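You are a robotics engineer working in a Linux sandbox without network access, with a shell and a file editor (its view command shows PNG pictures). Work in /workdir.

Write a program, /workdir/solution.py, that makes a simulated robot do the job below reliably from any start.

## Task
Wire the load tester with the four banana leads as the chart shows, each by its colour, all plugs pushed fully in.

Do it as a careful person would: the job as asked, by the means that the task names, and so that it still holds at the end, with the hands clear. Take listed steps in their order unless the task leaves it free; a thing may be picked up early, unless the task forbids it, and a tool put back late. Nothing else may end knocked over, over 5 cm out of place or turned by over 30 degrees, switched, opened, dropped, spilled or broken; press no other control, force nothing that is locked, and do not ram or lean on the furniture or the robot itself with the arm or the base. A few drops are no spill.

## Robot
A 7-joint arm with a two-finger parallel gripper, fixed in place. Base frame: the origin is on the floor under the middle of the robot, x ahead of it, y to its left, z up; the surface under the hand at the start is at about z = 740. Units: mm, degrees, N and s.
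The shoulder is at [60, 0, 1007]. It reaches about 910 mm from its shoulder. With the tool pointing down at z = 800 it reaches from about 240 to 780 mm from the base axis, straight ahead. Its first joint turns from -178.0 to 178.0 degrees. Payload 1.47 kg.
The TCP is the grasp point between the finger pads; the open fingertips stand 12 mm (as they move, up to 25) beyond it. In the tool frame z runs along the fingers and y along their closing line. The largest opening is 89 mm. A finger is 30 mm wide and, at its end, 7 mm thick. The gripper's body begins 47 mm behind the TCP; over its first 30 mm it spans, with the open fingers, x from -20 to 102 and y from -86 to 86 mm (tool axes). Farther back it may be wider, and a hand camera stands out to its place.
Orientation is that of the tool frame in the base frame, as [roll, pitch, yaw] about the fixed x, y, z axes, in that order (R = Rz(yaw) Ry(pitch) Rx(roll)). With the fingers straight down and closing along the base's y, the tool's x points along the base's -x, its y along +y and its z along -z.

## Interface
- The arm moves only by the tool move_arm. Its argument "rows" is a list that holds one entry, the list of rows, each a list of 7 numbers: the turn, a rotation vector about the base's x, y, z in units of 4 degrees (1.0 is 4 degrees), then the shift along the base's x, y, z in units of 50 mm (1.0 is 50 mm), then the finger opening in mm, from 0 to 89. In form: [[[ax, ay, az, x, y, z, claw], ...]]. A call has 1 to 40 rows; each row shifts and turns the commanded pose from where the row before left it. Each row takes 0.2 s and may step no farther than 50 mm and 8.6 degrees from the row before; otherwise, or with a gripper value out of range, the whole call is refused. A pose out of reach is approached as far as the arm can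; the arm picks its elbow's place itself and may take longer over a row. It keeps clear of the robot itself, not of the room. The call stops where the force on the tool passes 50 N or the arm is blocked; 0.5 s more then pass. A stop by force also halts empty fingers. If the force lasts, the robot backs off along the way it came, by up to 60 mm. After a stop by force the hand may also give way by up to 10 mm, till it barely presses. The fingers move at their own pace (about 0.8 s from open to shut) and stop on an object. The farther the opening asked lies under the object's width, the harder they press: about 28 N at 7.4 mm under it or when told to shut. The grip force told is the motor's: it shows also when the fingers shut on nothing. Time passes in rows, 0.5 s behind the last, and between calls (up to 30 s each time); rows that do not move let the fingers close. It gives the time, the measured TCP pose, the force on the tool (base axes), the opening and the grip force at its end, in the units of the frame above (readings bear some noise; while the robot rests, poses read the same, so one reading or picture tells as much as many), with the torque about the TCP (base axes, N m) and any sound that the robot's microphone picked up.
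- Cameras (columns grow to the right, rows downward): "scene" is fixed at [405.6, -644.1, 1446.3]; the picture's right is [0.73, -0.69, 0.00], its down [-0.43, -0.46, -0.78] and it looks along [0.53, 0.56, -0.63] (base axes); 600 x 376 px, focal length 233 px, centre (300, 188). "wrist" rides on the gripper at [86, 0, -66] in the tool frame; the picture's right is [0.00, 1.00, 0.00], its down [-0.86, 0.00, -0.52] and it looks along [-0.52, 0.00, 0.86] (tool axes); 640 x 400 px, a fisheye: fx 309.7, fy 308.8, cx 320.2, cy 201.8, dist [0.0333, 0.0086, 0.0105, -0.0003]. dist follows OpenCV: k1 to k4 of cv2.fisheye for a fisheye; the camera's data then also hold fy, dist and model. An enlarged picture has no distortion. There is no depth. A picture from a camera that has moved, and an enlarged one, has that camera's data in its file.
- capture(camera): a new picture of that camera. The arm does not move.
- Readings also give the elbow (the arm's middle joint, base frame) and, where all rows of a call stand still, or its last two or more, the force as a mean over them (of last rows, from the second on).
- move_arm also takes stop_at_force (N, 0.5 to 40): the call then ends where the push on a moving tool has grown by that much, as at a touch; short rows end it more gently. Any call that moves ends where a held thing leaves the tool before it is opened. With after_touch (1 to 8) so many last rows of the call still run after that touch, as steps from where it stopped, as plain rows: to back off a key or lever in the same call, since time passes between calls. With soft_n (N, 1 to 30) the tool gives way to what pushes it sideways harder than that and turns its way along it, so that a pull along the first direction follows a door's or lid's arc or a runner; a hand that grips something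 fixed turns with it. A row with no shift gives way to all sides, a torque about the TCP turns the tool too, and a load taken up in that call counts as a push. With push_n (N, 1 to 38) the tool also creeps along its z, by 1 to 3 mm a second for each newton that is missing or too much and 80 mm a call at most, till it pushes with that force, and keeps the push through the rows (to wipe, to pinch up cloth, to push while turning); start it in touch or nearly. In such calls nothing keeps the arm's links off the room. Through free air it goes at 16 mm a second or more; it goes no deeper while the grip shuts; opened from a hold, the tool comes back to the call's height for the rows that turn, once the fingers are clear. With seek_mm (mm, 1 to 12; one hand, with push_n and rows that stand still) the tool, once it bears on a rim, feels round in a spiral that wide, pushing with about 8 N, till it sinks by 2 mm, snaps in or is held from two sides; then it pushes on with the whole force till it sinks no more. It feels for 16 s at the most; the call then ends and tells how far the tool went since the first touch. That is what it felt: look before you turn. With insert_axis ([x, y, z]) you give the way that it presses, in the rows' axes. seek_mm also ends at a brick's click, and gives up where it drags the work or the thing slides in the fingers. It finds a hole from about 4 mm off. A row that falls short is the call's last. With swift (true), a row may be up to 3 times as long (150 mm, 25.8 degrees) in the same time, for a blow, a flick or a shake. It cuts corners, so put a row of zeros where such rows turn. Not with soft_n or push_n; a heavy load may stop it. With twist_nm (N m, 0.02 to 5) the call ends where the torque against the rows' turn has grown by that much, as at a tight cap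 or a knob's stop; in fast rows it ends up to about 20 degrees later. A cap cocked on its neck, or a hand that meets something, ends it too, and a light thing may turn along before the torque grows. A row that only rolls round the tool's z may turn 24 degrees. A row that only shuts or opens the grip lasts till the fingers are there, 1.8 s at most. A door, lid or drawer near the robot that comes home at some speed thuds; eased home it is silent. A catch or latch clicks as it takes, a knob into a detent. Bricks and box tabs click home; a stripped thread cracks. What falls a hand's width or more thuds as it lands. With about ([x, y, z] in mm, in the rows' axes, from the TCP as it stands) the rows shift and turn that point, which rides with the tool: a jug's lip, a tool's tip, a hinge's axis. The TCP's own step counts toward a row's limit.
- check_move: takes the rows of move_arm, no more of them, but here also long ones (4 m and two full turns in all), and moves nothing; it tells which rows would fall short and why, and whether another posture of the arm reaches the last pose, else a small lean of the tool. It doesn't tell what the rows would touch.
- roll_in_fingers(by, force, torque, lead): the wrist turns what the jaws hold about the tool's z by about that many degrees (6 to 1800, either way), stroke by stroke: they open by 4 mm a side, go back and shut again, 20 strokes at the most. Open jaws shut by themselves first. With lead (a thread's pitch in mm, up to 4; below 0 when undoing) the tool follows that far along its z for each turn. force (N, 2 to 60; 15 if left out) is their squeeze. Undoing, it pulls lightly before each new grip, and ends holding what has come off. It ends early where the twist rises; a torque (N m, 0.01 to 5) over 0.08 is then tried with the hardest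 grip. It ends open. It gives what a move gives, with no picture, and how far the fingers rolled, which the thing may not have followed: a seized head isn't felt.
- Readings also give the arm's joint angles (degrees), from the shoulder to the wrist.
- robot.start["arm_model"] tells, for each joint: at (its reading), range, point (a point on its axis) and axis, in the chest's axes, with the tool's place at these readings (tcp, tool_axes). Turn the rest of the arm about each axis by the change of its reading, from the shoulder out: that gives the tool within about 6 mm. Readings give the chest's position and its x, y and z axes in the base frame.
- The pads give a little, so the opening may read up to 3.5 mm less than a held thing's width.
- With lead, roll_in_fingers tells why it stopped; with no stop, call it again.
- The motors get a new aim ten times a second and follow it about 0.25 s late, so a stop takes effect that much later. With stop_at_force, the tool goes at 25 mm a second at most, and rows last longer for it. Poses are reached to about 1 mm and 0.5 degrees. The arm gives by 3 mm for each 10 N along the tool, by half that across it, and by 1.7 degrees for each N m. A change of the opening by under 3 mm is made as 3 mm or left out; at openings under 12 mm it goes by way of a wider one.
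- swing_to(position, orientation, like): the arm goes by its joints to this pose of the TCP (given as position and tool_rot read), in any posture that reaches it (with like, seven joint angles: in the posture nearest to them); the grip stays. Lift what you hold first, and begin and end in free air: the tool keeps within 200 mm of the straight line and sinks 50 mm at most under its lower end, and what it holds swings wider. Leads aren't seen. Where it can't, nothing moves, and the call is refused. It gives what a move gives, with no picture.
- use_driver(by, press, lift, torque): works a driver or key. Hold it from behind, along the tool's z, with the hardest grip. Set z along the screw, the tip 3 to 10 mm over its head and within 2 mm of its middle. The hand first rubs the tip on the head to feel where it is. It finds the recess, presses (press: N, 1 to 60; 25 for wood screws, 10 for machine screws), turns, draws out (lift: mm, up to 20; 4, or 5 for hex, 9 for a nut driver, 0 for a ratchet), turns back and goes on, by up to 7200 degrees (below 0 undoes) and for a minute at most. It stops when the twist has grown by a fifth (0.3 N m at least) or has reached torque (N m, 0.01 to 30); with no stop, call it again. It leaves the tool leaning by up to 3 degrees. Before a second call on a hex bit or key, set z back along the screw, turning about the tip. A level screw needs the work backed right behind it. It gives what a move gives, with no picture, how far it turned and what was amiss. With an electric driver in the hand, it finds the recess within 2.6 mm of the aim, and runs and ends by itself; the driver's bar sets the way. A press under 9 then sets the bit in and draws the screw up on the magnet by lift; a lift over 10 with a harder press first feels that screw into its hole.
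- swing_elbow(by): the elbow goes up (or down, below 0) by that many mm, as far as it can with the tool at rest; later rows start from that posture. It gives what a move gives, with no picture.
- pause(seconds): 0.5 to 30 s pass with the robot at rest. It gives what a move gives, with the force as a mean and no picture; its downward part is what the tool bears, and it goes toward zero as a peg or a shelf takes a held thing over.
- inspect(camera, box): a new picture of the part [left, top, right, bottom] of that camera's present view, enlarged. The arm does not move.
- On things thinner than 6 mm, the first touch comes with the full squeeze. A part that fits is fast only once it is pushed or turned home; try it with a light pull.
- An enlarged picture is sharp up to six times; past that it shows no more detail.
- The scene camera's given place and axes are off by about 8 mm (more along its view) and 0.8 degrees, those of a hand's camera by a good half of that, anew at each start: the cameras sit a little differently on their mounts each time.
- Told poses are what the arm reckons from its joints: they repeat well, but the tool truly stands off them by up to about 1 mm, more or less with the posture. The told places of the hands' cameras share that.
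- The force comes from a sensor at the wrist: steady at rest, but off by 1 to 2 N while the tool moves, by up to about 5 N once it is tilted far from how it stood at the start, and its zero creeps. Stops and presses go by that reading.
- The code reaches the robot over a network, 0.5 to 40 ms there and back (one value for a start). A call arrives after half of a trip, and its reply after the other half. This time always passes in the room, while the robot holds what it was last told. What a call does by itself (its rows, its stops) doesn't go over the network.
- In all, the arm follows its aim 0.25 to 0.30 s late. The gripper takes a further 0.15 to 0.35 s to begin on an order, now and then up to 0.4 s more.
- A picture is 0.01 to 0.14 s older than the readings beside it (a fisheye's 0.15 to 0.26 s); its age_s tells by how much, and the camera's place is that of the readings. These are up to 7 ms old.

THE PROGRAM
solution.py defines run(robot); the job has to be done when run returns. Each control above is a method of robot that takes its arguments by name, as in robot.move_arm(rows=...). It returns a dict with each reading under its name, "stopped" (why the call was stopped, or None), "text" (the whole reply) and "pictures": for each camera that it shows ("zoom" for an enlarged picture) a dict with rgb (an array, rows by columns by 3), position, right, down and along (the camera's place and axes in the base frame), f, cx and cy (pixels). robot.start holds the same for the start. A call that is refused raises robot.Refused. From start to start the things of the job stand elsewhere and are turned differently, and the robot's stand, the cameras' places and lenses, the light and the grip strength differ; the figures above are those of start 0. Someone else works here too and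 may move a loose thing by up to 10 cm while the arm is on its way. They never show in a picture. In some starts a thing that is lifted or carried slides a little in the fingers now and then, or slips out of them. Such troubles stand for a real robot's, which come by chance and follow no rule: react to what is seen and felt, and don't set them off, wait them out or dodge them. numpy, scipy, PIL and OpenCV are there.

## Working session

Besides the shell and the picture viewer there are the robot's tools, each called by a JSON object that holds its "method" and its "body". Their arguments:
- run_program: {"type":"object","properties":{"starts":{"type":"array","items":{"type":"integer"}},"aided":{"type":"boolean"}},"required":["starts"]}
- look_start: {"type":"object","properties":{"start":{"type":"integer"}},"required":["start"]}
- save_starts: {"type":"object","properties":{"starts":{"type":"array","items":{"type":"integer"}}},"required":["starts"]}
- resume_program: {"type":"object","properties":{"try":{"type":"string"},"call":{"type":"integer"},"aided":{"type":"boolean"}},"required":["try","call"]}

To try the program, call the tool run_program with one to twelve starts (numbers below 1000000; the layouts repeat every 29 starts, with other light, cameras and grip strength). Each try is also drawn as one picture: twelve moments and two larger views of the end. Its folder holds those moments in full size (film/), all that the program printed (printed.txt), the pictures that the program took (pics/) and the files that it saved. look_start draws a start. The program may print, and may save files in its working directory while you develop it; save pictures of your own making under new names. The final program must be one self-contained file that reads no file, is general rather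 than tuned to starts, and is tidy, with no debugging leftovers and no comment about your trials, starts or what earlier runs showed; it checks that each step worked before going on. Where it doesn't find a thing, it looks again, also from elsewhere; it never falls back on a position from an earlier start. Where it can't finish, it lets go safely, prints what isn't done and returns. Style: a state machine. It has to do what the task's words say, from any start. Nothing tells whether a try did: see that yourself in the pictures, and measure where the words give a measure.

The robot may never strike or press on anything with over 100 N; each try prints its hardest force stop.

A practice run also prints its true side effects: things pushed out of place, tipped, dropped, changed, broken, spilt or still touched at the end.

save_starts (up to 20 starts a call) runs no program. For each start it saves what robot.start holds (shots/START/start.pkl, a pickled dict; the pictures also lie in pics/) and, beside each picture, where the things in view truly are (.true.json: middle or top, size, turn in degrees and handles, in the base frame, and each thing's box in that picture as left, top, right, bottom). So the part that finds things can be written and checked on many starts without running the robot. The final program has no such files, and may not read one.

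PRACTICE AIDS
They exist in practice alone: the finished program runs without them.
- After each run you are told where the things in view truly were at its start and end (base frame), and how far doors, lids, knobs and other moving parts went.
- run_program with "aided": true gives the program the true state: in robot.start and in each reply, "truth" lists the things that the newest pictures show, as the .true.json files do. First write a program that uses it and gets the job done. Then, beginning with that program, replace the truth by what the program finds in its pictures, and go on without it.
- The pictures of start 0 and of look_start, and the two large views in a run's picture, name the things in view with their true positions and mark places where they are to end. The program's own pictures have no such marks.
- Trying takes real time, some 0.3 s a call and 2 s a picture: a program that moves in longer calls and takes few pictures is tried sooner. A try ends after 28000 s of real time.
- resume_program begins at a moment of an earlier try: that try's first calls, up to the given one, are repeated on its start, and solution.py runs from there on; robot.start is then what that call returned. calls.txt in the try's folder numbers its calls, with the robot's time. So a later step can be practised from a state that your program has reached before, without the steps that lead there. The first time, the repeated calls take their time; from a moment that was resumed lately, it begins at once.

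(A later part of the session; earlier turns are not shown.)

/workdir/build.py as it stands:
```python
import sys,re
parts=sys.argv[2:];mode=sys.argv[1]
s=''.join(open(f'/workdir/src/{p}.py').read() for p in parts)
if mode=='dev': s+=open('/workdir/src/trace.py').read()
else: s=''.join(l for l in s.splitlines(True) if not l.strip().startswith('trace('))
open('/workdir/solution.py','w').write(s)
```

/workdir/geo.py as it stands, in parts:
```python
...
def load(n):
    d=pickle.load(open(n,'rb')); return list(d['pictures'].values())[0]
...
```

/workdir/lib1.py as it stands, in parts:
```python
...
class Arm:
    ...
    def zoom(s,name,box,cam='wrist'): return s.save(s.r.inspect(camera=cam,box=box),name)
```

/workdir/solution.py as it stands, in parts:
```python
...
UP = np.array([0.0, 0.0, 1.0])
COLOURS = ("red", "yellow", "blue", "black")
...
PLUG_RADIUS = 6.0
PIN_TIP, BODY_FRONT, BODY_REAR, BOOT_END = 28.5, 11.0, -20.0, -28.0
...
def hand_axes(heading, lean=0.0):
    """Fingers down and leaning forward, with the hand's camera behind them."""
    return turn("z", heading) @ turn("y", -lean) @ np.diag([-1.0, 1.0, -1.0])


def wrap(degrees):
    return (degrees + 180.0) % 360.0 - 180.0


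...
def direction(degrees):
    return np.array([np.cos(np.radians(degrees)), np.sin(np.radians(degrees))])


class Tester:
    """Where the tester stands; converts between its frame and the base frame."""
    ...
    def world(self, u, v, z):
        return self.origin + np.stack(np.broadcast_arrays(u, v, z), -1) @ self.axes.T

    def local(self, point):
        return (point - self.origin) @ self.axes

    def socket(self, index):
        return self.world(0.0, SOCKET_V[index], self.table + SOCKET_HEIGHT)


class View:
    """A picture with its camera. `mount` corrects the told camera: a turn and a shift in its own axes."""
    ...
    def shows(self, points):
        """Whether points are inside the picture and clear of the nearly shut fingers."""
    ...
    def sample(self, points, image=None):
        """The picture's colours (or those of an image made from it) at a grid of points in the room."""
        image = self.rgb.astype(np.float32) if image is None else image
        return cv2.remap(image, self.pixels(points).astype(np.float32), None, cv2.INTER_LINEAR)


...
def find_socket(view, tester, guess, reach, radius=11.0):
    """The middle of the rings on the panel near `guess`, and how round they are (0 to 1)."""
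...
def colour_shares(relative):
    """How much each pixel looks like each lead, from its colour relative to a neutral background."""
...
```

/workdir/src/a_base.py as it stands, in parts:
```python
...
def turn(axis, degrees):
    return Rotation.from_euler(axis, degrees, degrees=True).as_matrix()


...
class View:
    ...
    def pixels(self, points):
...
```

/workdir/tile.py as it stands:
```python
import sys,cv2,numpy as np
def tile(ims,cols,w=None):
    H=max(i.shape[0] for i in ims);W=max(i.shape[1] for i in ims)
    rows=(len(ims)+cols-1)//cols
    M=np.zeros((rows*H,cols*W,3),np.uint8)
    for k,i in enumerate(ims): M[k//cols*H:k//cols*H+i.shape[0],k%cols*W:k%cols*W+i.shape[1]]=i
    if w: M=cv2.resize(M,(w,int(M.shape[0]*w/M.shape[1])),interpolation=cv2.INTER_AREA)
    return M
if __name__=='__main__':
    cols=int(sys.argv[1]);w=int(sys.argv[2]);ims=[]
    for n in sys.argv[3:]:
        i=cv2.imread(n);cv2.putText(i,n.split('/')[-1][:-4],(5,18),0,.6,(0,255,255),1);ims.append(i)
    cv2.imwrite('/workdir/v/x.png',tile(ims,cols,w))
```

{"method": "run_program", "body": {"starts": [0,4,11], "aided": true}}

```text
start 0: the program ran to its end; ended at 31 s after 23 calls; force stops 0; side effects: none; picture: runs/012_start0/film.png
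truly, at the start (base frame, mm): blue banana lead middle [279.0, 287.0, 743.0]; blue banana plug middle [321.0, 405.0, 746.0], turned 148.0 degrees; blue banana plug middle [365.0, 377.0, 746.0], turned 148.0 degrees; red banana lead middle [370.0, 250.0, 743.0]; red banana plug middle [448.0, 348.0, 746.0], turned 130.0 degrees; red banana plug middle [481.0, 308.0, 746.0], turned 130.0 degrees; black banana lead middle [460.0, 151.0, 743.0]; black banana plug middle [516.0, 263.0, 746.0], turned 142.0 degrees; black banana plug middle [556.0, 231.0, 746.0], turned 142.0 degrees; yellow banana lead middle [547.0, 76.0, 743.0]; yellow banana plug middle [612.0, 183.0, 746.0], turned 137.0 degrees; yellow banana plug middle [650.0, 147.0, 746.0], turned 137.0 degrees; brass thumb nut middle [115.0, 433.0, 752.0], turned 135.0 degrees; orange terminal plug middle [170.0, 516.0, 759.0], turned 135.0 degrees; blue capacitor middle [211.0, 557.0, 772.0], turned 135.0 degrees; brass thumb nut middle [73.0, 476.0, 752.0], turned 135.0 degrees
truly, at the end (base frame, mm): blue banana lead middle [279.0, 287.0, 743.0]; blue banana plug middle [321.0, 405.0, 746.0], turned 148.0 degrees; blue banana plug middle [365.0, 377.0, 746.0], turned 148.0 degrees; red banana lead middle [370.0, 250.0, 743.0]; red banana plug middle [448.0, 348.0, 746.0], turned 130.0 degrees; red banana plug middle [481.0, 308.0, 746.0], turned 130.0 degrees; black banana lead middle [460.0, 151.0, 743.0]; black banana plug middle [516.0, 263.0, 746.0], turned 142.0 degrees; black banana plug middle [556.0, 231.0, 746.0], turned 142.0 degrees; yellow banana lead middle [547.0, 76.0, 743.0]; yellow banana plug middle [612.0, 183.0, 746.0], turned 137.0 degrees; yellow banana plug middle [650.0,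 147.0, 746.0], turned 137.0 degrees; blue capacitor middle [211.0, 557.0, 772.0], turned 135.0 degrees; orange terminal plug middle [170.0, 516.0, 759.0], turned 135.0 degrees; blue capacitor middle [253.0, 600.0, 772.0], turned 135.0 degrees; capacitor block middle [211.0, 557.0, 747.0], turned -45.0 degrees
15 -0.19] w 19.5 J [  4.6  61.8 164.8]  
red sockets 0.58665806
  socket 0 [  0.  204.6 779. ] 0.86
  socket 1 [  0.  144.  778.9] 0.86
  socket 5 [ -0.  -88.3 778.4] 0.8
  socket 6 [  -0.  -143.9  777.9] 0.82
  socket 7 [   0.  -204.6  778.3] 0.82
   move [489.4 257.7 880. ] err [-0.  -0.2 -0.1] [ 0.1 -0.1 -0.2] F [ 0.49 -0.27  0.3 ] w 19.5 J [  4.4  14.7 146.2]  
  socket 0 [  0.  202.5 782.2] 0.92
  socket 1 [ -0.  142.5 782.2] 0.91
  socket 2 [  0.   87.5 782.2] 0.96
  socket 3 [ -0.   27.6 782.3] 0.96
  socket 5 [ -0.  -87.1 782.3] 0.89
  socket 6 [  -0.  -141.9  782.4] 0.9
  socket 7 [  -0.  -201.6  782.5] 0.89
fit [551.  319.5   0. ] 45.01 741.7 [-0.17 -0.   -0.05  0.06 -3.36 -1.79] 0.05
   move [423.7 362.  860. ] err [ 0.1 -0.6  0.1] [-0.   0.2 -0.3] F [ 0.52 -0.18  0.15] w 19.5 J [  9.8  33.4 141.6]  
  socket 2 [  0.   88.7 782.4] 0.95
  socket 3 [  0.   29.1 782.5] 0.95
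  socket 4 [ -0.  -25.5 782.3] 0.9
fit [547.6 320.7   0. ] 44.98 741.4 [-0.04  0.02 -0.04  3.1  -4.02 -2.85] 0.06
   move [590.  193.4 860. ] err [ 0.4 -0.5 -0.2] [ 0.1  0.3 -0. ] F [ 0.29 -0.27  0.06] w 19.5 J [ -6.8  34.3 170.5]  
  socket 2 [  0.   87.1 781.7] 0.67
  socket 3 [ -0.   28.  782.3] 0.96
  socket 4 [  0.  -26.7 782.2] 0.87
fit [548.2 321.3   0. ] 45.02 741.3 [-0.11  0.15 -0.08  2.2  -3.92 -2.22] 0.12
   move [505.8 278.8 880. ] err [ 0.5 -0.8  0.1] [-0.1  0.   0.2] F [ 0.36 -0.11  0.01] w 19.5 J [ -2.   64.2 168. ]  
  socket 0 [  0.  201.8 782.4] 0.87
  socket 1 [  0.  141.9 782.4] 0.88
  socket 5 [ -0.  -87.4 782. ] 0.82
  socket 6 [   0.  -141.9  782.1] 0.88
  socket 7 [  -0.  -201.5  781.9] 0.83
fit [548.4 321.3   0. ] 44.99 740.3 [-0.11  0.12 -0.07  2.15 -4.5  -1.42] 0.18
   move [ 477.7  250.6 1040. ] err [ 0.5 -0.6  0. ] [0.1 0.1 0.2] F [-0.21 -0.21  0.69] w 19.5 J [ -4.   31.1 153. ]  
chart Counter({('black', 'red', 'red', 'yellow', 'black', 'blue', 'blue', 'yellow'): 23})
   move [477.7 250.6 970. ] err [ 0.6 -0.5  0.1] [0.1 0.1 0.1] F [ 0.66 -0.19 -0.25] w 19.5 J [  1.5  77.5 167.6]  
   move [656.8 154.3 865. ] err [ 0.5 -0.4  0.4] [-0.1 -0.2 -0.1] F [ 0.91 -0.28 -0.29] w 19.5 J [ -6.1  59.  145.3]  
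   move [562.2 238.9 865. ] err [ 0.2 -1.3  0. ] [-0.3 -0.  -0.1] F [ 0.09 -0.11 -0.07] w 19.5 J [ -3.6  52.9 152.5]  
   move [488.7 314.4 865. ] err [-0.2 -0.4  0.6] [-0.  -0.1  0.2] F [ 0.09  0.07 -0.11] w 19.5 J [ -2.4  50.5 175.5]  
   move [370.3 385.5 865. ] err [ 0.3 -1.1 -0.1] [ 0.1 -0.2  0.2] F [ 0.    0.06 -0.1 ] w 19.5 J [  4.8  47.7 174. ]

start 4: the program ran to its end; ended at 31 s after 23 calls; force stops 0; side effects: none; picture: runs/012_start4/film.png
truly, at the start (base frame, mm): blue banana lead middle [384.0, 2.0, 744.0]; blue banana plug middle [494.0, 62.0, 746.0], turned -58.0 degrees; blue banana plug middle [497.0, 22.0, 747.0], turned -84.0 degrees; red banana lead middle [344.0, -75.0, 744.0]; red banana plug middle [468.0, -102.0, 746.0], turned 69.0 degrees; red banana plug middle [444.0, -147.0, 746.0], turned 64.0 degrees; black banana lead middle [379.0, -256.0, 743.0]; black banana plug middle [497.0, -215.0, 746.0], turned 97.0 degrees; black banana plug middle [504.0, -267.0, 746.0], turned 97.0 degrees; yellow banana lead middle [366.0, -345.0, 743.0]; yellow banana plug middle [491.0, -337.0, 746.0], turned 82.0 degrees; yellow banana plug middle [484.0, -388.0, 746.0], turned 82.0 degrees; red scrap tray middle [383.0, -550.0, 755.0], turned -90.0 degrees; orange relay middle [398.0, -685.0, 831.0], turned 90.0 degrees; clear cover middle [398.0, -735.0, 848.0], turned -90.0 degrees
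truly, at the end (base frame, mm): blue banana lead middle [384.0, 2.0, 744.0]; blue banana plug middle [494.0, 62.0, 746.0], turned -58.0 degrees; blue banana plug middle [497.0, 22.0, 747.0], turned -84.0 degrees; red banana lead middle [344.0, -75.0, 744.0]; red banana plug middle [468.0, -102.0, 746.0], turned 69.0 degrees; red banana plug middle [444.0, -147.0, 746.0], turned 64.0 degrees; black banana lead middle [379.0, -256.0, 743.0]; black banana plug middle [497.0, -215.0, 746.0], turned 97.0 degrees; black banana plug middle [504.0, -267.0, 746.0], turned 97.0 degrees; yellow banana lead middle [366.0, -345.0, 743.0]; yellow banana plug middle [491.0, -337.0, 746.0], turned 82.0 degrees; yellow banana plug middle [484.0, -388.0, 746.0], turned 82.0 degrees; blue capacitor middle [493.0, 245.0, 772.0], turned 90.0 degrees; blue capacitor middle [553.0, 245.0, 772.0], turned 90.0 degrees; capacitor block middle [493.0, 245.0, 747.0], turned -90.0 degrees; orange terminal plug middle [435.0, 245.0, 759.0], turned 90.0 degrees
0.85
  socket 1 [  0.  140.9 780.6] 0.86
  socket 2 [ -0.   86.2 780.4] 0.95
  socket 5 [  0.  -87.4 779.5] 0.76
  socket 6 [   0.  -141.8  779.2] 0.84
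  socket 7 [   0.  -201.1  779. ] 0.77
   move [ 476.4 -162.6  880. ] err [ 0.5 -0.5  0.3] [-0.2 -0.1 -0. ] F [ 0.56 -0.18 -0.1 ] w 19.9 J [ -1.6  17.1 129.6]  
  socket 0 [  0.  202.1 777.2] 0.87
  socket 1 [ -0.  141.9 777.4] 0.86
  socket 2 [  0.   86.6 777.6] 0.95
  socket 3 [  0.   26.3 777.7] 0.94
  socket 4 [  0.  -28.7 777.8] 0.86
  socket 5 [  0.  -88.8 778. ] 0.85
  socket 6 [   0.  -143.9  778.1] 0.83
  socket 7 [  -0.  -203.8  778.3] 0.83
fit [ 568.4 -164.5    0. ] 0.13 738.2 [ 0.1  -0.59  0.16 -0.07  2.95  0.96] 0.02
   move [508.1 -44.6 860. ] err [ 0.  -0.4 -0.1] [ 0.2 -0.1  0.1] F [ 0.11  0.06 -0.15] w 19.9 J [  6.5  31.9 130.4]  
  socket 2 [ -0.   89.1 777.9] 0.94
  socket 3 [  0.   29.4 777.6] 0.93
  socket 4 [  0.  -25.4 777.2] 0.83
fit [ 565.2 -161.9    0. ] 0.12 738.6 [ 0.5  -0.6   0.16  2.54  3.1  -1.84] 0.04
   move [ 505.4 -282.   860. ] err [-0.2 -0.1  0. ] [ 0.2 -0.1  0.1] F [ 0.18 -0.29 -0.21] w 19.9 J [ -9.   31.8 159.9]  
  socket 3 [ -0.   28.7 777.8] 0.94
  socket 4 [  0.  -26.6 777.9] 0.84
fit [ 565.4 -160.6    0. ] 0.12 740.1 [ 0.64 -0.55  0.15  3.5   5.14 -2.48] 0.06
   move [ 505.4 -160.7  880. ] err [0.1 0.1 0.6] [-0.1  0.1  0.2] F [-0.16  0.18 -0.07] w 19.9 J [ -4.7  60.  162. ]  
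  socket 0 [ -0.  202.4 780.5] 0.85
  socket 1 [  0.  142.3 780.5] 0.84
  socket 2 [ -0.   87.3 780.3] 0.94
  socket 5 [  0.  -87.6 779.9] 0.79
  socket 6 [   0.  -142.5  779.9] 0.86
  socket 7 [  -0.  -202.3  779.8] 0.79
fit [ 565.3 -160.8    0. ] 0.07 740.0 [ 0.64 -0.6   0.17  3.53  4.97 -2.43] 0.08
   move [ 465.3 -160.9 1040. ] err [-0.2 -0.4 -0.1] [ 0.1 -0.  -0.1] F [ 0.05 -0.1   0.16] w 19.9 J [-10.8  35.6 145.1]  
chart Counter({('black', 'red', 'red', 'yellow', 'black', 'blue', 'blue', 'yellow'): 10})
   move [ 465.3 -160.9  970. ] err [ 0.5 -0.1  0.3] [-0.1 -0.2  0. ] F [ 0.1   0.   -0.13] w 19.9 J [ -1.9  74.4 161.2]  
   move [ 493.9 -389.4  865. ] err [0.3 0.3 0. ] [0.  0.1 0.1] F [ 0.17 -0.61 -0.15] w 19.9 J [-11.   55.6 142.1]  
   move [ 513.9 -265.8  865. ] err [-0.   0.1  0.4] [0.  0.  0.1] F [-0.18  0.32 -0.17] w 19.9 J [ -7.3  50.3 140.6]  
   move [ 453.  -151.4  865. ] err [0.3 0.4 0.3] [ 0.2 -0.2  0.1] F [-0.16  0.2  -0.03] w 19.9 J [-94.8  66.2 145.5]  
   move [506.9  23.  865. ] err [-0.2  0.6  0.4] [ 0.  -0.1  0. ] F [ 0.18  0.25 -0.19] w 19.9 J [-90.3  66.2 139.1]

start 11: the program ran to its end; ended at 32 s after 23 calls; force stops 0; side effects: none; picture: runs/012_start11/film.png
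truly, at the start (base frame, mm): blue banana lead middle [257.0, 274.0, 743.0]; blue banana plug middle [270.0, 399.0, 746.0], turned 162.0 degrees; blue banana plug middle [319.0, 382.0, 746.0], turned 162.0 degrees; red banana lead middle [378.0, 247.0, 743.0]; red banana plug middle [436.0, 357.0, 746.0], turned 141.0 degrees; red banana plug middle [476.0, 325.0, 746.0], turned 141.0 degrees; black banana lead middle [394.0, 169.0, 743.0]; black banana plug middle [478.0, 261.0, 746.0], turned 125.0 degrees; black banana plug middle [508.0, 219.0, 746.0], turned 125.0 degrees; yellow banana lead middle [538.0, 38.0, 743.0]; yellow banana plug middle [583.0, 154.0, 746.0], turned 147.0 degrees; yellow banana plug middle [627.0, 126.0, 746.0], turned 147.0 degrees; orange terminal plug middle [134.0, 552.0, 759.0], turned 135.0 degrees; brass thumb nut middle [80.0, 469.0, 752.0], turned 135.0 degrees; blue capacitor middle [175.0, 593.0, 772.0], turned 135.0 degrees; brass thumb nut middle [37.0, 511.0, 752.0], turned 135.0 degrees
truly, at the end (base frame, mm): blue banana lead middle [257.0, 274.0, 743.0]; blue banana plug middle [270.0, 399.0, 746.0], turned 162.0 degrees; blue banana plug middle [319.0, 382.0, 746.0], turned 162.0 degrees; red banana lead middle [378.0, 247.0, 743.0]; red banana plug middle [436.0, 357.0, 746.0], turned 141.0 degrees; red banana plug middle [476.0, 325.0, 746.0], turned 141.0 degrees; black banana lead middle [394.0, 169.0, 743.0]; black banana plug middle [478.0, 261.0, 746.0], turned 125.0 degrees; black banana plug middle [508.0, 219.0, 746.0], turned 125.0 degrees; yellow banana lead middle [538.0, 38.0, 743.0]; yellow banana plug middle [583.0, 154.0, 746.0], turned 147.0 degrees; yellow banana plug middle [627.0, 126.0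, 746.0], turned 147.0 degrees; blue capacitor middle [175.0, 593.0, 772.0], turned 135.0 degrees; orange terminal plug middle [134.0, 552.0, 759.0], turned 135.0 degrees; brass thumb nut middle [80.0, 469.0, 752.0], turned 135.0 degrees; capacitor block middle [175.0, 593.0, 747.0], turned -45.0 degrees
ket 0 [ -0.  202.6 780.1] 0.87
  socket 1 [ -0.  142.7 780.1] 0.85
  socket 2 [  0.   87.8 780.2] 0.95
  socket 6 [  -0.  -142.2  780.4] 0.87
  socket 7 [  -0.  -202.4  780.5] 0.83
   move [446.5 292.4 880. ] err [0.1 0.3 0.1] [ 0.1 -0.1  0.2] F [ 0.38  0.38 -0.13] w 20.3 J [  7.1  12.4 158.4]  
  socket 0 [ -0.  204.  777.9] 0.89
  socket 1 [ -0.  144.  777.8] 0.87
  socket 2 [  0.   88.8 777.7] 0.95
  socket 3 [  0.   28.5 777.7] 0.95
  socket 4 [  0.  -26.7 777.6] 0.87
  socket 5 [  0.  -87.  777.5] 0.87
  socket 6 [   0.  -142.3  777.5] 0.83
  socket 7 [   0.  -202.7  777.3] 0.87
fit [510.6 359.1   0. ] 45.23 737.9 [ 0.38  0.35 -0.16 -0.18  3.06  2.98] 0.04
   move [383.2 401.  860. ] err [-0.3  0.5 -0.3] [0.1 0.1 0.2] F [-0.22  0.1  -0.26] w 20.3 J [ 13.2  32.1 149.8]  
  socket 2 [  0.   87.  776.4] 0.93
  socket 3 [  0.   26.3 776.6] 0.93
  socket 4 [  0.  -29.5 776.6] 0.85
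fit [513.4 357.    0. ] 45.25 738.1 [ 0.32  0.36 -0.17 -3.68  3.18  3.26] 0.05
   move [556.4 229.9 860. ] err [-0.1  0.   0.7] [ 0.2  0.2 -0.1] F [ 0.25 -0.39 -0.16] w 20.3 J [-12.   32.8 175.1]  
  socket 3 [ -0.   27.6 778.2] 0.94
  socket 4 [  0.  -27.5 778.1] 0.87
  socket 5 [  0.  -87.6 778.1] 0.84
fit [513.3 357.    0. ] 45.26 738.1 [ 0.32  0.36 -0.18 -3.61  3.15  3.27] 0.06
   move [471.1 314.4 880. ] err [-1.  -0.5  0. ] [ 0.2 -0.1 -0.2] F [-0.48  0.03 -0.19] w 20.3 J [ -6.2  63.2 171.6]  
  socket 0 [ -0.  202.6 778. ] 0.85
  socket 1 [  0.  142.5 777.8] 0.86
  socket 2 [  0.   87.5 777.6] 0.94
  socket 5 [  0.  -88.3 777. ] 0.82
  socket 6 [   0.  -143.6  776.9] 0.86
  socket 7 [   0.  -204.1  776.7] 0.81
fit [513.  357.1   0. ] 45.25 739.1 [ 0.32  0.34 -0.23 -3.1   3.8   2.51] 0.13
   move [ 442.6  286.1 1040. ] err [-1.5 -0.6 -0.1] [ 0.1 -0.  -0.2] F [-0.33 -0.02  0.22] w 20.3 J [ -6.5  29.4 166.4]  
chart Counter({('black', 'red', 'red', 'yellow', 'black', 'blue', 'blue', 'yellow'): 11})
   move [442.6 286.1 970. ] err [-1.2  0.3  0.1] [ 0.1 -0.1 -0.1] F [-0.28 -0.22 -0.13] w 20.3 J [ -3.2  76.9 172.4]  
   move [632.4 134.4 865. ] err [-1.2 -0.8  0.1] [0.  0.  0.1] F [ 0.37 -0.16 -0.28] w 20.3 J [-11.3  55.9 132. ]  
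   move [516.2 224.7 865. ] err [-1.8  0.2  0.4] [-0.1  0.  -0.1] F [-0.44  0.04 -0.22] w 20.3 J [-12.1  49.2 168.7]  
   move [482.3 332.8 865. ] err [-1.5  0.4  0.2] [0.1 0.1 0. ] F [-0.16  0.26 -0.15] w 20.3 J [ -5.8  51.2 165.6]  
   move [322.1 391.5 865. ] err [-1.4 -1.   0.2] [-0.2 -0.3 -0.2] F [-0.44  0.03 -0.13] w 20.3 J [  3.   46.8 165.3]
```

```bash
cd /workdir; cat > src/trace.py <<'E'


def trace(*items):
    with open("log.txt", "a") as log:
        print(*items, file=log)
E
cat > src/c_plugs.py <<'E'


# ---------------------------------------------------------------- seeing the leads

@dataclass
class Plug:
    """A plug on the table: its middle (u, v) and where its pin points, 0 being at the panel."""
    colour: str
    place: np.ndarray
    angle: float
    score: float

    def point(self, along, across=0.0):
        return self.place + along * direction(self.angle) + across * direction(self.angle + 90)


def strip(along, across):
    """Sample points of a rectangle beside a plug's axis and of its mirror image."""
    grid = np.stack(np.meshgrid(np.linspace(*along), np.linspace(*across)), -1).reshape(-1, 2)
    return np.vstack([grid, grid * [1, -1]])


class TableMap:
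    """The leads as seen from straight above, at the height of a lying plug's axis."""

    BODY = strip((-18, 9, 10), (1.3, 4.2, 2))
    BOOT = strip((-27, -22, 3), (0.6, 1.6, 2))
    FLANKS = strip((-28, 12, 11), (8.5, 10.5, 2))
    AHEAD = strip((16, 24, 4), (1.3, 4.2, 2))
    RIM = np.vstack([strip((-19, 10, 20), (4.4, 5.6, 3)), strip((7.5, 11, 6), (0.5, 4, 4)),
                     strip((-20, -16.5, 6), (4.6, 5.6, 3))])
    HALO = np.vstack([strip((-19, 10, 20), (6.4, 7.6, 3)), strip((12.5, 16, 6), (0.5, 4, 4)),
                      strip((-25, -21.5, 6), (4.6, 5.6, 3))])

    def __init__(self, view, tester, low, high, cell):
        self.low, self.cell = np.array(low, float), cell
        self.camera = tester.local(view.place) - tester.table * UP
        u, v = np.meshgrid(*(np.arange(a, b, cell) for a, b in zip(low, high)), indexing="ij")
        points = tester.world(u, v, tester.table + PLUG_RADIUS)
        self.shown = view.shows(points) & ((u < -8) | (np.abs(v) > 240))
        self.rgb = view.sample(points) + 1
        mat = np.median(self.rgb[self.shown], axis=0) if self.shown.any() else np.full(3, 128.0)
        light = np.where(self.shown, (self.rgb / mat).mean(2), 1.0).astype(np.float32)
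        small = cv2.resize(light, None, fx=cell / 4, fy=cell / 4, interpolation=cv2.INTER_AREA)
        light = cv2.resize(ndimage.percentile_filter(small, 65, size=11), light.shape[::-1])
        shares = colour_shares(self.rgb / mat / np.clip(light, 0.5, 1.5)[..., None])
        self.leads = {colour: share * self.shown for colour, share in shares.items()}

    def read(self, image, places):
        return ndimage.map_coordinates(image, np.moveaxis((places - self.low) / self.cell, -1, 0), order=1)

    def cover(self, image, shape, poses):
        """The mean of an image over a shape laid at each pose (u, v, angle)."""
        cos, sin = direction(poses[..., 2:])
        return self.read(image, np.stack([poses[..., :1] + shape[:, 0] * cos - shape[:, 1] * sin,
                                          poses[..., 1:2] + shape[:, 0] * sin + shape[:, 1] * cos], -1)).mean(-1)

    def others(self, colour):
        return np.clip(sum(self.leads.values()) - self.leads[colour], 0, 1)

    def plugs(self, colour):
        """Everything that looks like a lying plug of this colour, the clearest first."""
        own = self.leads[colour]
        filled = np.maximum(own, 0.6 * self.others(colour))
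        thick = cv2.GaussianBlur(own, (0, 0), 4 / self.cell)
        peaks = np.argwhere((thick > 0.55) & (thick == ndimage.maximum_filter(thick, size=int(9 / self.cell))))
        angle, slide, side = np.meshgrid(np.arange(-180, 180, 6.0), np.arange(-10, 20, 2.0), [-2.0, 0.0, 2.0])
        shifts = np.moveaxis(slide * direction(angle) + side * direction(angle + 90), 0, -1)
        found = []
        for peak in peaks[np.argsort(-thick[tuple(peaks.T)])]:
            seed = self.low + peak * self.cell
            if self.cover(own, self.FLANKS, np.r_[seed, 0.0]) > 0.7:
                continue
            poses = np.concatenate([seed + shifts, angle[..., None]], -1).reshape(-1, 3)
            score = (self.cover(filled, self.BODY, poses) - 0.5 * self.cover(own, self.FLANKS, poses)
                     + 0.2 * (self.cover(filled, self.BOOT, poses) - 1) - 0.25 * self.cover(own, self.AHEAD, poses))
            best = poses[score.argmax()]
            found.append(Plug(colour, best[:2], best[2], score.max()))
        plugs = []
        for plug in sorted(found, key=lambda plug: -plug.score):
            if plug.score > 0.55 and all(np.linalg.norm(plug.point(-4.5) - kept.point(-4.5)) > 11 for kept in plugs):
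                plugs.append(plug)
        return plugs

    def refine(self, plug):
        """The plug's pose fitted to its outline."""
        outline = cv2.GaussianBlur(self.leads[plug.colour], (0, 0), 0.5 / self.cell)
        start = np.r_[plug.place, plug.angle]
        fit = minimize(lambda pose: self.cover(outline, self.HALO, pose) - self.cover(outline, self.RIM, pose),
                       start, method="Nelder-Mead",
                       options={"initial_simplex": np.vstack([start, start + np.diag([1.0, 1.0, 3.0])]),
                                "xatol": 0.02, "fatol": 1e-4})
        return Plug(plug.colour, fit.x[:2], wrap(fit.x[2]), plug.score)
E
python3 build.py dev a_base b_tester c_plugs x_gather; cat > dev.py <<'E'
from solution import *
import json,glob,time,pickle
from tile import tile
def pic(f):
    d=json.load(open(f[:-4]+'.json'));d['rgb']=cv2.imread(f)[...,::-1].copy();return d
COL=dict(red=(0,0,255),yellow=(0,220,255),blue=(255,80,0),black=(255,255,255))
def draw(m,plugs,k=1):
    im=np.clip(m.rgb[...,::-1],0,255).astype(np.uint8).copy();mk=np.zeros(im.shape,np.float32)
    for c in COLOURS: mk+=m.leads[c][...,None]*COL[c]
    mk=np.clip(mk,0,255).astype(np.uint8)
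    for p in plugs:
        q=np.array([p.point(a,b) for a,b in [(-20,6),(11,6),(11,0),(28,0),(11,0),(11,-6),(-20,-6)]]);q=((q-m.low)/m.cell)[:,::-1]
        for i in(im,mk): cv2.polylines(i,[(q*16).astype(np.int32)],True,(0,255,0),1,cv2.LINE_AA,4)
    return im[::-1,::-1].copy(),mk[::-1,::-1].copy()
E
cat > t5.py <<'E'
from dev import *
import sys
ims=[];zs=[]
for r in sys.argv[1:]:
    st=json.load(open(r+'/state.json'));t=Tester(*st['tester']);mount=np.array(st['mount'])
    tr=[(x['name'].split()[0],t.local(np.array(x['centre']))[:2],(x['yaw']-90-t.heading+90)%180-90) for x in st['truth']]
    def err(p):
        c,q,a=min(tr,key=lambda x:np.linalg.norm(x[1]-p.place)+1e3*(x[0]!=p.colour));d=p.place-q
        return f'{p.colour[:3]} {p.score:.2f} ({d@direction(a):.1f},{d@direction(a+90):.1f},{p.angle-a:.0f})'
    f=sorted(glob.glob(r+'/pics/*wrist.png'))[-1];t0=time.time()
    m=TableMap(View(pic(f),mount),t,(-400,-400),(30,400),1.0)
    P=[m.refine(p) for c in COLOURS for p in m.plugs(c)]
    print(r,round(time.time()-t0,2),*map(err,P));ims+=draw(m,P)
    for f,(c,q,a) in zip(sorted(glob.glob(r+'/pics/*zoom.png'))[1:],sorted(tr,key=lambda x:x[1][1])[::2]):
        t0=time.time();m=TableMap(View(pic(f),mount),t,q-70,q+70,.5)
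        P=[m.refine(p) for p in m.plugs(c)];print('    ',round(time.time()-t0,2),*map(err,P));zs+=draw(m,P)
cv2.imwrite('v/x.png',tile(ims,2,1600));cv2.imwrite('v/y.png',tile(zs,8,1800))
E
python3 t5.py runs/012_start{0,4,11}
```

```text
runs/012_start0 1.43 red 1.00 (0.2,1.6,0) red 1.00 (0.3,1.6,-0) red 0.79 (-28.5,-431.3,-85) red 0.77 (-138.3,-446.4,-175) yel 1.00 (0.3,2.0,-1) yel 0.98 (-0.1,1.7,-1) blu 0.99 (0.1,1.7,2) blu 0.98 (1.0,1.7,1) bla 0.98 (0.0,1.6,-0) bla 0.90 (0.0,0.9,-1)
     0.06 yel 1.00 (1.9,2.2,0) yel 1.00 (2.2,2.2,0)
     0.06 bla 0.98 (1.1,1.5,1) bla 0.97 (1.2,0.8,-0)
     0.06 red 1.00 (1.6,1.3,-0) red 1.00 (1.7,1.0,-0)
     0.06 blu 1.00 (2.4,1.4,1) blu 1.00 (1.6,1.5,1)
runs/012_start4 8.6 red 0.99 (-0.5,1.1,0) red 0.99 (0.2,0.7,0) red 0.77 (171.6,-370.6,26) red 0.77 (77.4,-416.3,205) red 0.63 (87.1,-411.4,-154) red 0.62 (157.7,-376.9,27) red 0.56 (134.8,-388.1,205) red 0.56 (144.9,-383.2,-154) red 0.56 (124.7,-393.0,205) red 0.56 (99.8,-405.3,205) red 0.56 (114.7,-397.9,205) yel 0.99 (0.7,1.6,-2) yel 0.99 (0.0,1.3,-2) blu 1.00 (1.2,2.1,3) blu 0.99 (1.5,1.7,1) bla 0.87 (0.5,1.2,0) bla 0.82 (1.0,0.5,0)
     0.06 yel 1.00 (1.8,2.2,-0) yel 1.00 (1.5,1.5,-0)
     0.06 bla 0.99 (2.0,0.6,1) bla 0.91 (1.8,1.1,1)
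     0.07 red 1.00 (2.0,1.1,1) red 1.00 (1.3,1.5,1)
     0.07 blu 1.00 (2.1,1.7,-0) blu 1.00 (1.9,1.7,0)
runs/012_start11 8.51 red 1.00 (1.0,1.4,1) red 1.00 (0.5,2.1,0) red 0.77 (-120.8,-387.7,-5) red 0.77 (-225.9,-376.9,173) red 0.63 (-135.9,-385.9,-5) red 0.61 (-214.0,-378.0,-186) red 0.56 (-158.2,-383.7,173) red 0.56 (-169.5,-382.5,173) red 0.56 (-194.0,-380.1,173) red 0.56 (-181.8,-381.3,-186) yel 0.99 (0.4,1.5,-0) yel 0.99 (-0.0,1.1,-2) blu 0.99 (0.9,1.7,1) blu 0.98 (-0.5,1.8,1) bla 0.98 (0.3,1.5,-0) bla 0.92 (-0.0,1.2,-0)
     0.07 yel 1.00 (2.1,2.9,0) yel 1.00 (1.9,2.6,0)
     0.07 bla 0.99 (1.6,2.4,2) bla 0.99 (1.3,2.0,1)
     0.06 red 1.00 (1.7,2.4,1) red 1.00 (2.0,1.5,1)
     0.06 blu 1.00 (0.6,2.1,0) blu 1.00 (2.0,1.7,0)
```

View /workdir/v/x.png

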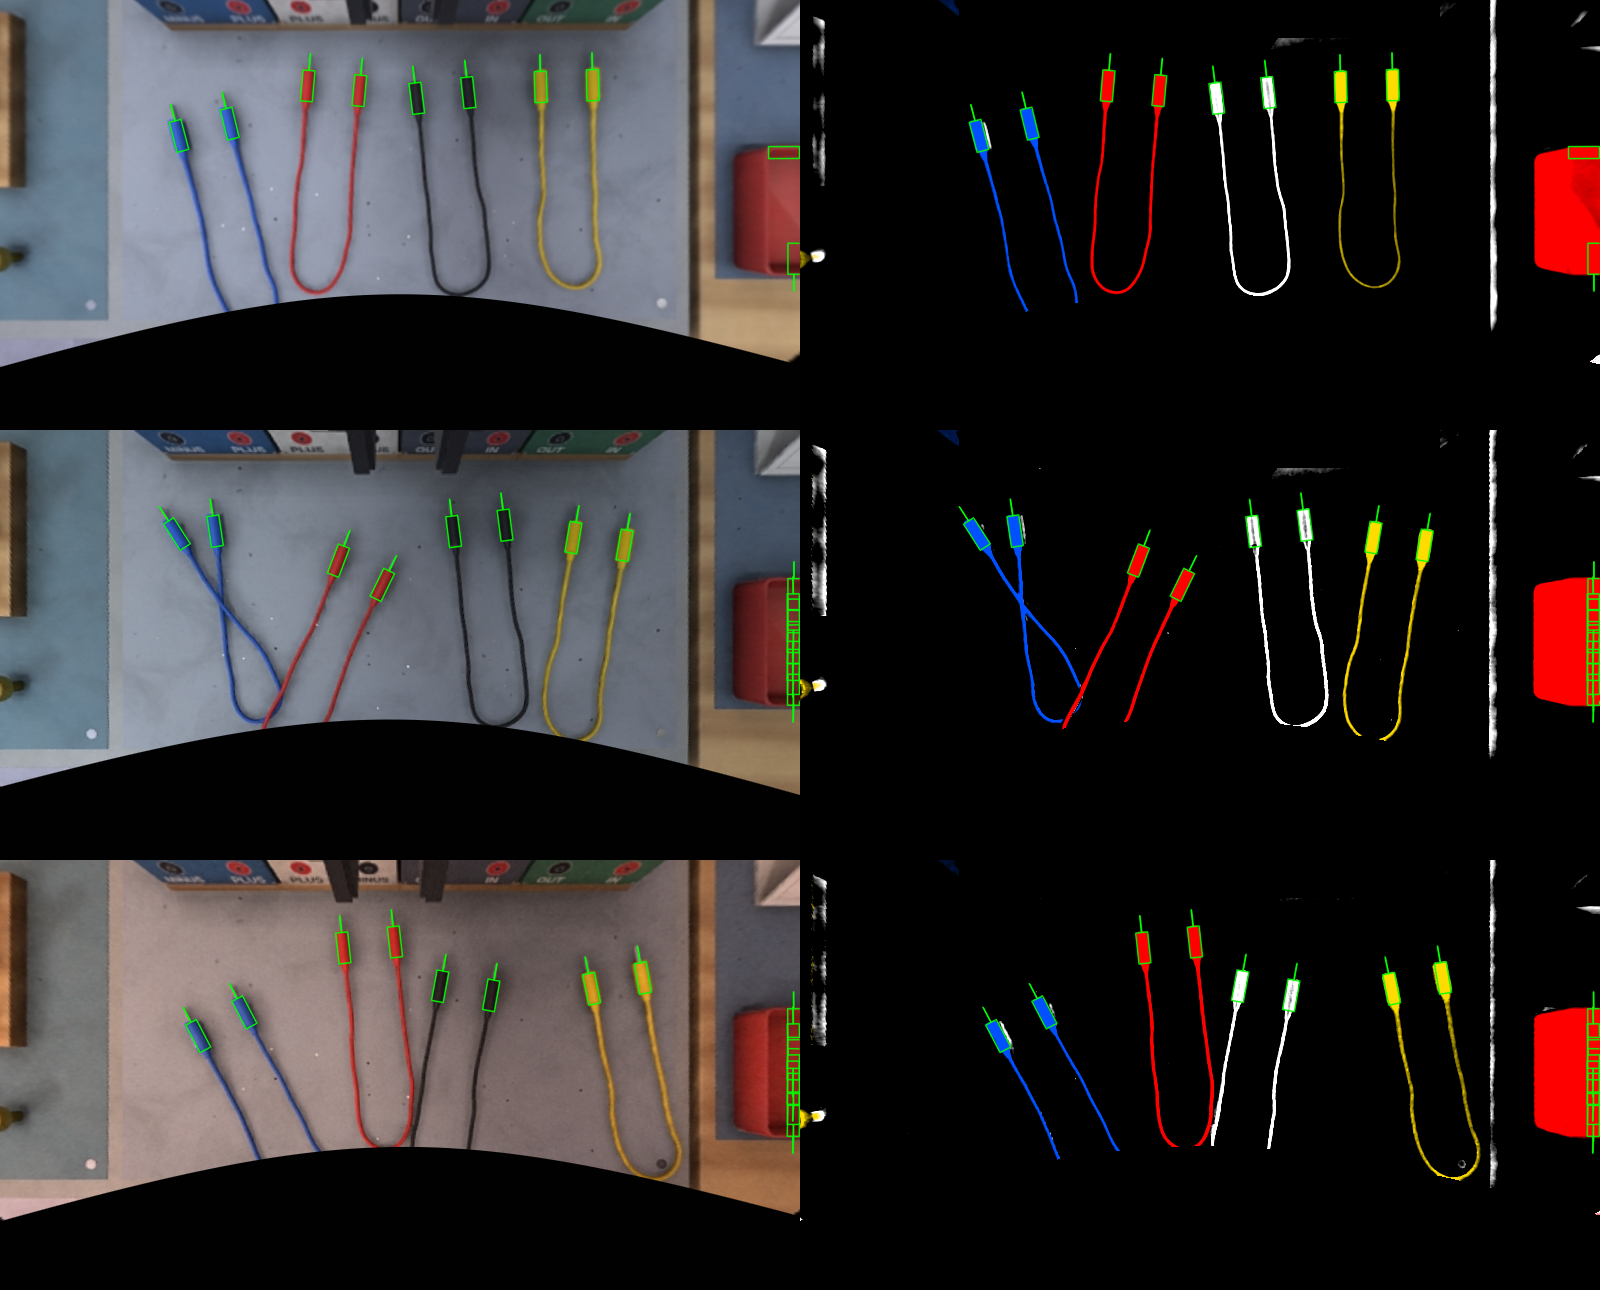

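View /workdir/v/y.png

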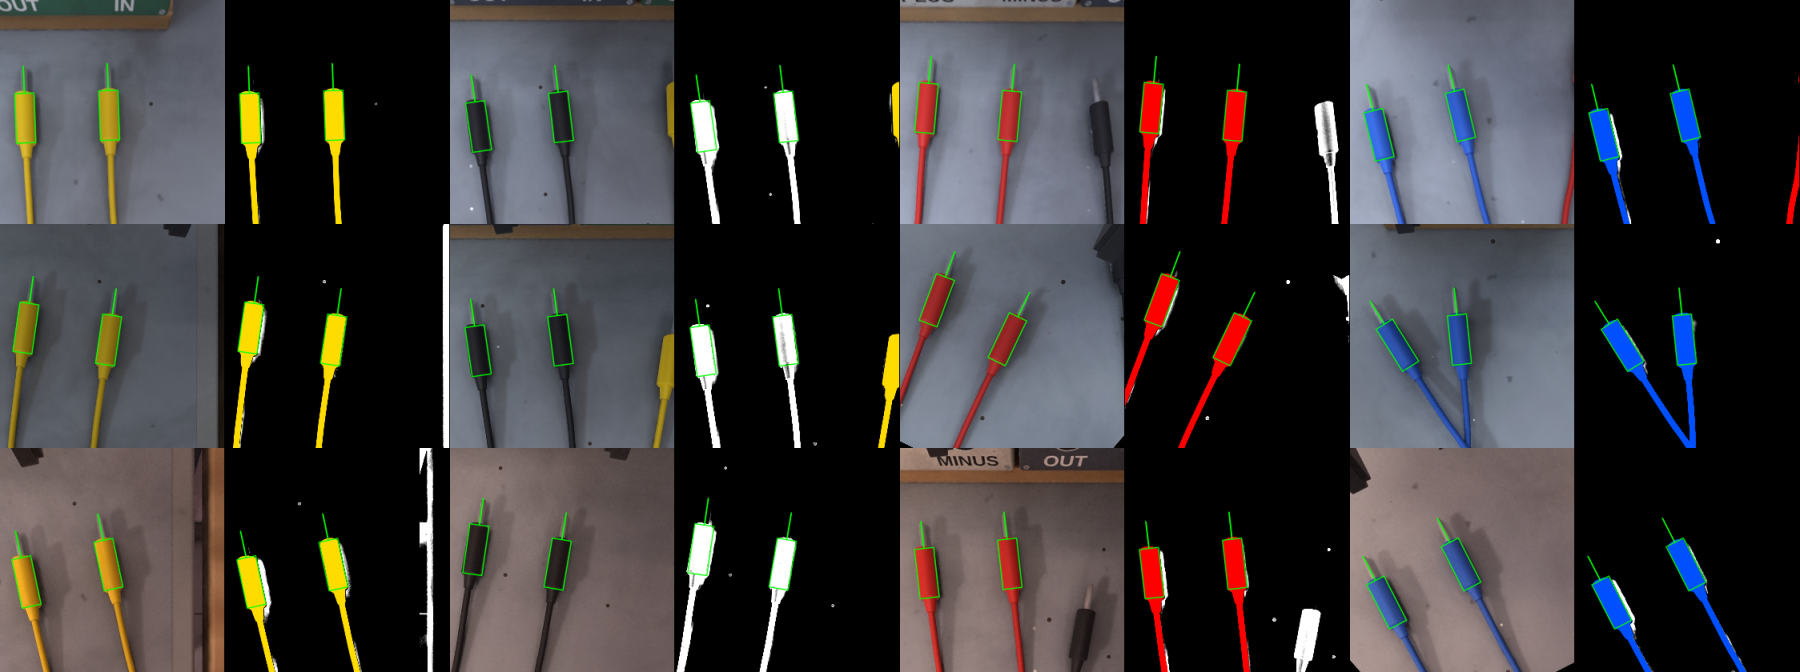

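```bash
cd /workdir; cat > t6.py <<'E'
from dev import *
from geo import load
# overlay rings of the plug model on a held picture
d=pickle.load(open('runs/011_start0/p2.pkl','rb'));P=d['pictures']['zoom'];a=d['arm']
mount=np.array([-0.11,0.12,-0.07,2.15,-4.5,-1.42]);v=View(P,mount)
p=np.array(a['position']);R=turn('xyz',a['tool_rot']);print(p,{k:x for k,x in P.items() if k!='rgb'})
print([t for t in d['truth'] if 'yellow banana plug' in t['name']])
t=Tester(548.4,321.3,45)
u=turn('z',45)[:,0];w=turn('z',45)[:,1]
c=p+R@[0,0,21.7]+9*u
print(t.local(c))
im=cv2.resize(P['rgb'][...,::-1],None,fx=2,fy=2,interpolation=cv2.INTER_CUBIC)
ph=np.linspace(0,2*np.pi,60)[:,None]
for al,r in [(28.5,.5),(26,2),(11,5),(10,6),(-19,6),(-20,5),(-20,3.9),(-28,2.6)]:
    q=v.pixels(c+al*u+r*(np.cos(ph)*UP+np.sin(ph)*w))*2+.5
    cv2.polylines(im,[(q*16).astype(np.int32)],True,(255,0,255),1,cv2.LINE_AA,4)
cv2.imwrite('v/x.png',im[:1100,350:900])
E
python3 t6.py
```

```text
[655.5 139.  802.1] {'position': array([588.5,  73.3, 858.1]), 'right': array([-0.7059,  0.7083,  0.0019]), 'down': array([0.5661, 0.5627, 0.6025]), 'along': array([ 0.4257,  0.4263, -0.7982]), 'f': 1458.7, 'cx': 320.8, 'cy': -181.4, 'age_s': 0.192}
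[{'name': 'yellow banana plug', 'centre': [612.0, 183.0, 746.0], 'size': [12.0, 12.0, 56.0], 'yaw': 136.0, 'tilt': 90, 'foot_top_z': [740.0, 752.0]}, {'name': 'yellow banana plug', 'centre': [663.0, 147.0, 780.0], 'size': [12.0, 12.0, 56.0], 'yaw': 135.0, 'tilt': 90, 'foot_top_z': [774.0, 787.0]}]
[ -41.90616575 -204.64066135  780.51887487]
```

View /workdir/v/x.png

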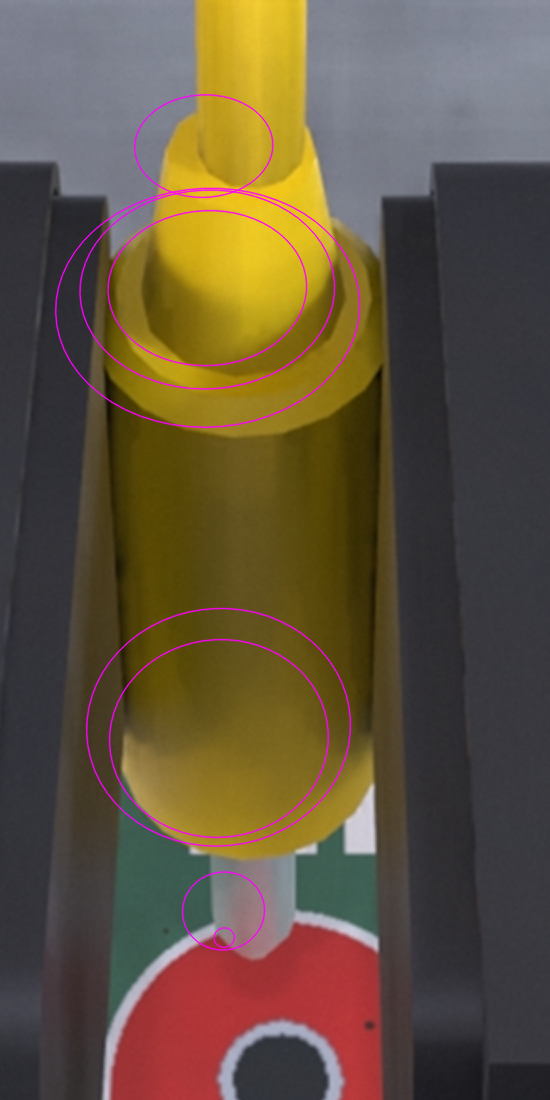

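```bash
cd /workdir; cat > src/d_held.py <<'E'


# ---------------------------------------------------------------- seeing the plug in the fingers

def plug_edges():
    """Edges of a plug that show from above and behind, as points (along, across, up) just inside and outside."""
    inner, outer, weights = [], [], []

    def add(along, radius, around, weight, axial=0.0):
        along, radius, around = np.broadcast_arrays(along, radius, np.radians(around))
        for side in (-1, 1):
            for points, grow in ((inner, -0.35), (outer, 0.35)):
                reach = radius + grow
                points.extend(np.c_[along + grow * axial, side * reach * np.sin(around), reach * np.cos(around)])
            weights.extend([weight / len(along) / 2] * len(along))

    add(np.linspace(21.5, 25.5, 4), 2.0, 90.0, 1.0)
    add(np.array([28.2, 28.1, 27.3]), np.array([0.9, 1.0, 1.5]), np.array([15.0, 50.0, 65.0]), 1.5, axial=1.0)
    add(10.3, PLUG_RADIUS, np.linspace(8, 56, 5), 2.0)
    add(-19.0, PLUG_RADIUS, np.linspace(8, 56, 5), 1.0)
    add(-19.3, 5.8, np.linspace(122, 138, 3), 1.0)
    add(np.linspace(-27.5, -25, 3), np.linspace(2.7, 3.1, 3), 100.0, 0.7)
    add(BOOT_END, 2.55, np.linspace(112, 128, 2), 0.5)
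    return np.array(inner), np.array(outer), np.array(weights) / sum(weights)


@dataclass
class Hold:
    """A plug in the fingers: its middle and its axes (along, across, up) in the tool frame."""
    middle: np.ndarray
    axes: np.ndarray

    def tip(self):
        return self.middle + PIN_TIP * self.axes[:, 0]

    def moved(self, slide, side, pitch):
        """The hold after the plug slid along its axis and tipped its pin up about the fingers' middle."""
        pivot = self.middle - self.axes[:, 0] * self.middle[0] / self.axes[0, 0]
        axes = self.axes @ turn("y", -pitch)
        return Hold(pivot + axes @ (self.axes.T @ (self.middle - pivot) + [slide, side, 0.0]), axes)


def fit_hold(view, position, axes, expected):
    """How the plug sits in the fingers, and how well its edges were seen (0 to 1)."""
    inner, outer, weights = plug_edges()
    image = cv2.GaussianBlur(np.sqrt(view.rgb.astype(np.float32)), (0, 0), 1.5)

    def clarity(changes):
        holds = [expected.moved(*change) for change in changes]
        middles = position + np.array([hold.middle for hold in holds]) @ axes.T
        frames = np.array([hold.axes.T for hold in holds]) @ axes.T
        inside, outside = (view.sample(middles[:, None] + points @ frames, image) for points in (inner, outer))
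        return np.tanh(np.linalg.norm(inside - outside, axis=2) / 2.5) @ weights

    def merit(changes):
        changes = np.atleast_2d(changes)
        return clarity(changes) - 0.005 * np.abs(changes[:, 0]) - 0.004 * np.abs(changes[:, 2])

    grid = np.array(list(itertools.product(np.arange(-12, 12.1, 0.75), np.arange(-2.5, 2.6, 0.5),
                                           np.arange(-15, 15.1, 1.5))))
    start = grid[merit(grid).argmax()]
    fit = minimize(lambda change: -merit(change)[0], start, method="Nelder-Mead",
                   options={"initial_simplex": np.vstack([start, start + np.diag([0.5, 0.3, 1.0])]),
                            "xatol": 0.03, "fatol": 1e-4})
    trace("hold slide/side/pitch", fit.x.round(2), clarity([fit.x])[0].round(2))
    return expected.moved(*fit.x), clarity([fit.x])[0]
E
python3 build.py dev a_base b_tester c_plugs d_held x_gather; cat >> dev.py <<'E'
def draw_hold(v,p,R,h):
    im=v.rgb[...,::-1].copy();im=(255*(im/255.)**.7).astype(np.uint8)
    i,o,w=plug_edges()
    for q in v.pixels(p+(h.middle+(i+o)/2@h.axes.T)@R.T): cv2.circle(im,(int(q[0]*16),int(q[1]*16)),28,(0,255,0),-1,cv2.LINE_AA,4)
    return im
E
cat > t6.py <<'E'
from dev import *
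import solution;solution.trace=print
ims=[]
for n in range(8):
    d=pickle.load(open(f'runs/011_start0/p{n}.pkl','rb'));P=d['pictures']['zoom'];a=d['arm']
    v=View(P,np.array([-0.11,0.12,-0.07,2.15,-4.5,-1.42]))
    p=np.array(a['position']);R=turn('xyz',a['tool_rot'])
    A=hand_axes(0,6).T
    t0=time.time();h,c=fit_hold(v,p,R,Hold(A@[9,0,0]+[0,0,21.7],A));print(time.time()-t0)
    t=Tester(548.4,321.3,45);tip=t.local(p+R@h.tip());s=[1,2,7,3,6,5,0,4][n]
    S,r=find_socket(v,t,t.socket(s),4,5.0);print(tip.round(1),t.local(S).round(1),round(r,2))
    ims.append(draw_hold(v,p,R,h)[:,180:430])
cv2.imwrite('v/x.png',tile(ims,8))
E
python3 t6.py
```

```text
hold slide/side/pitch [0.93 1.2  0.  ] 0.95
0.17695879936218262
[-12.4 140.9 779.9] [  0.  142.5 781.6] 0.9
hold slide/side/pitch [1.98 1.79 0.08] 0.86
0.16026926040649414
[-11.9  86.6 780. ] [  0.   88.4 780.3] 0.88
hold slide/side/pitch [ 0.47  1.46 -0.1 ] 0.95
0.14984130859375
[ -12.9 -203.3  780.5] [   0.  -201.9  780.9] 0.89
hold slide/side/pitch [1.46 1.38 0.26] 0.85
0.1491413116455078
[-12.6  27.  780.6] [  0.   27.6 781.3] 0.84
hold slide/side/pitch [2.75 1.42 0.28] 0.92
0.1462996006011963
[ -10.9 -142.7  780. ] [   0.  -143.   781.7] 0.86
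hold slide/side/pitch [ 6.08 -2.32 12.21] 0.33
0.16669297218322754
[-10.2 -75.3 799.9] [ -0.  -87.5 780. ] 0.0
hold slide/side/pitch [2.14 1.62 0.21] 0.86
0.14810562133789062
[-14.4 218.1 780.1] [  0.  200.5 779.7] 0.14
hold slide/side/pitch [-1.67  1.33 -0.42] 0.95
0.1462113857269287
[-12.1 -28.6 779.6] [ -0.  -27.6 780.4] 0.85
```

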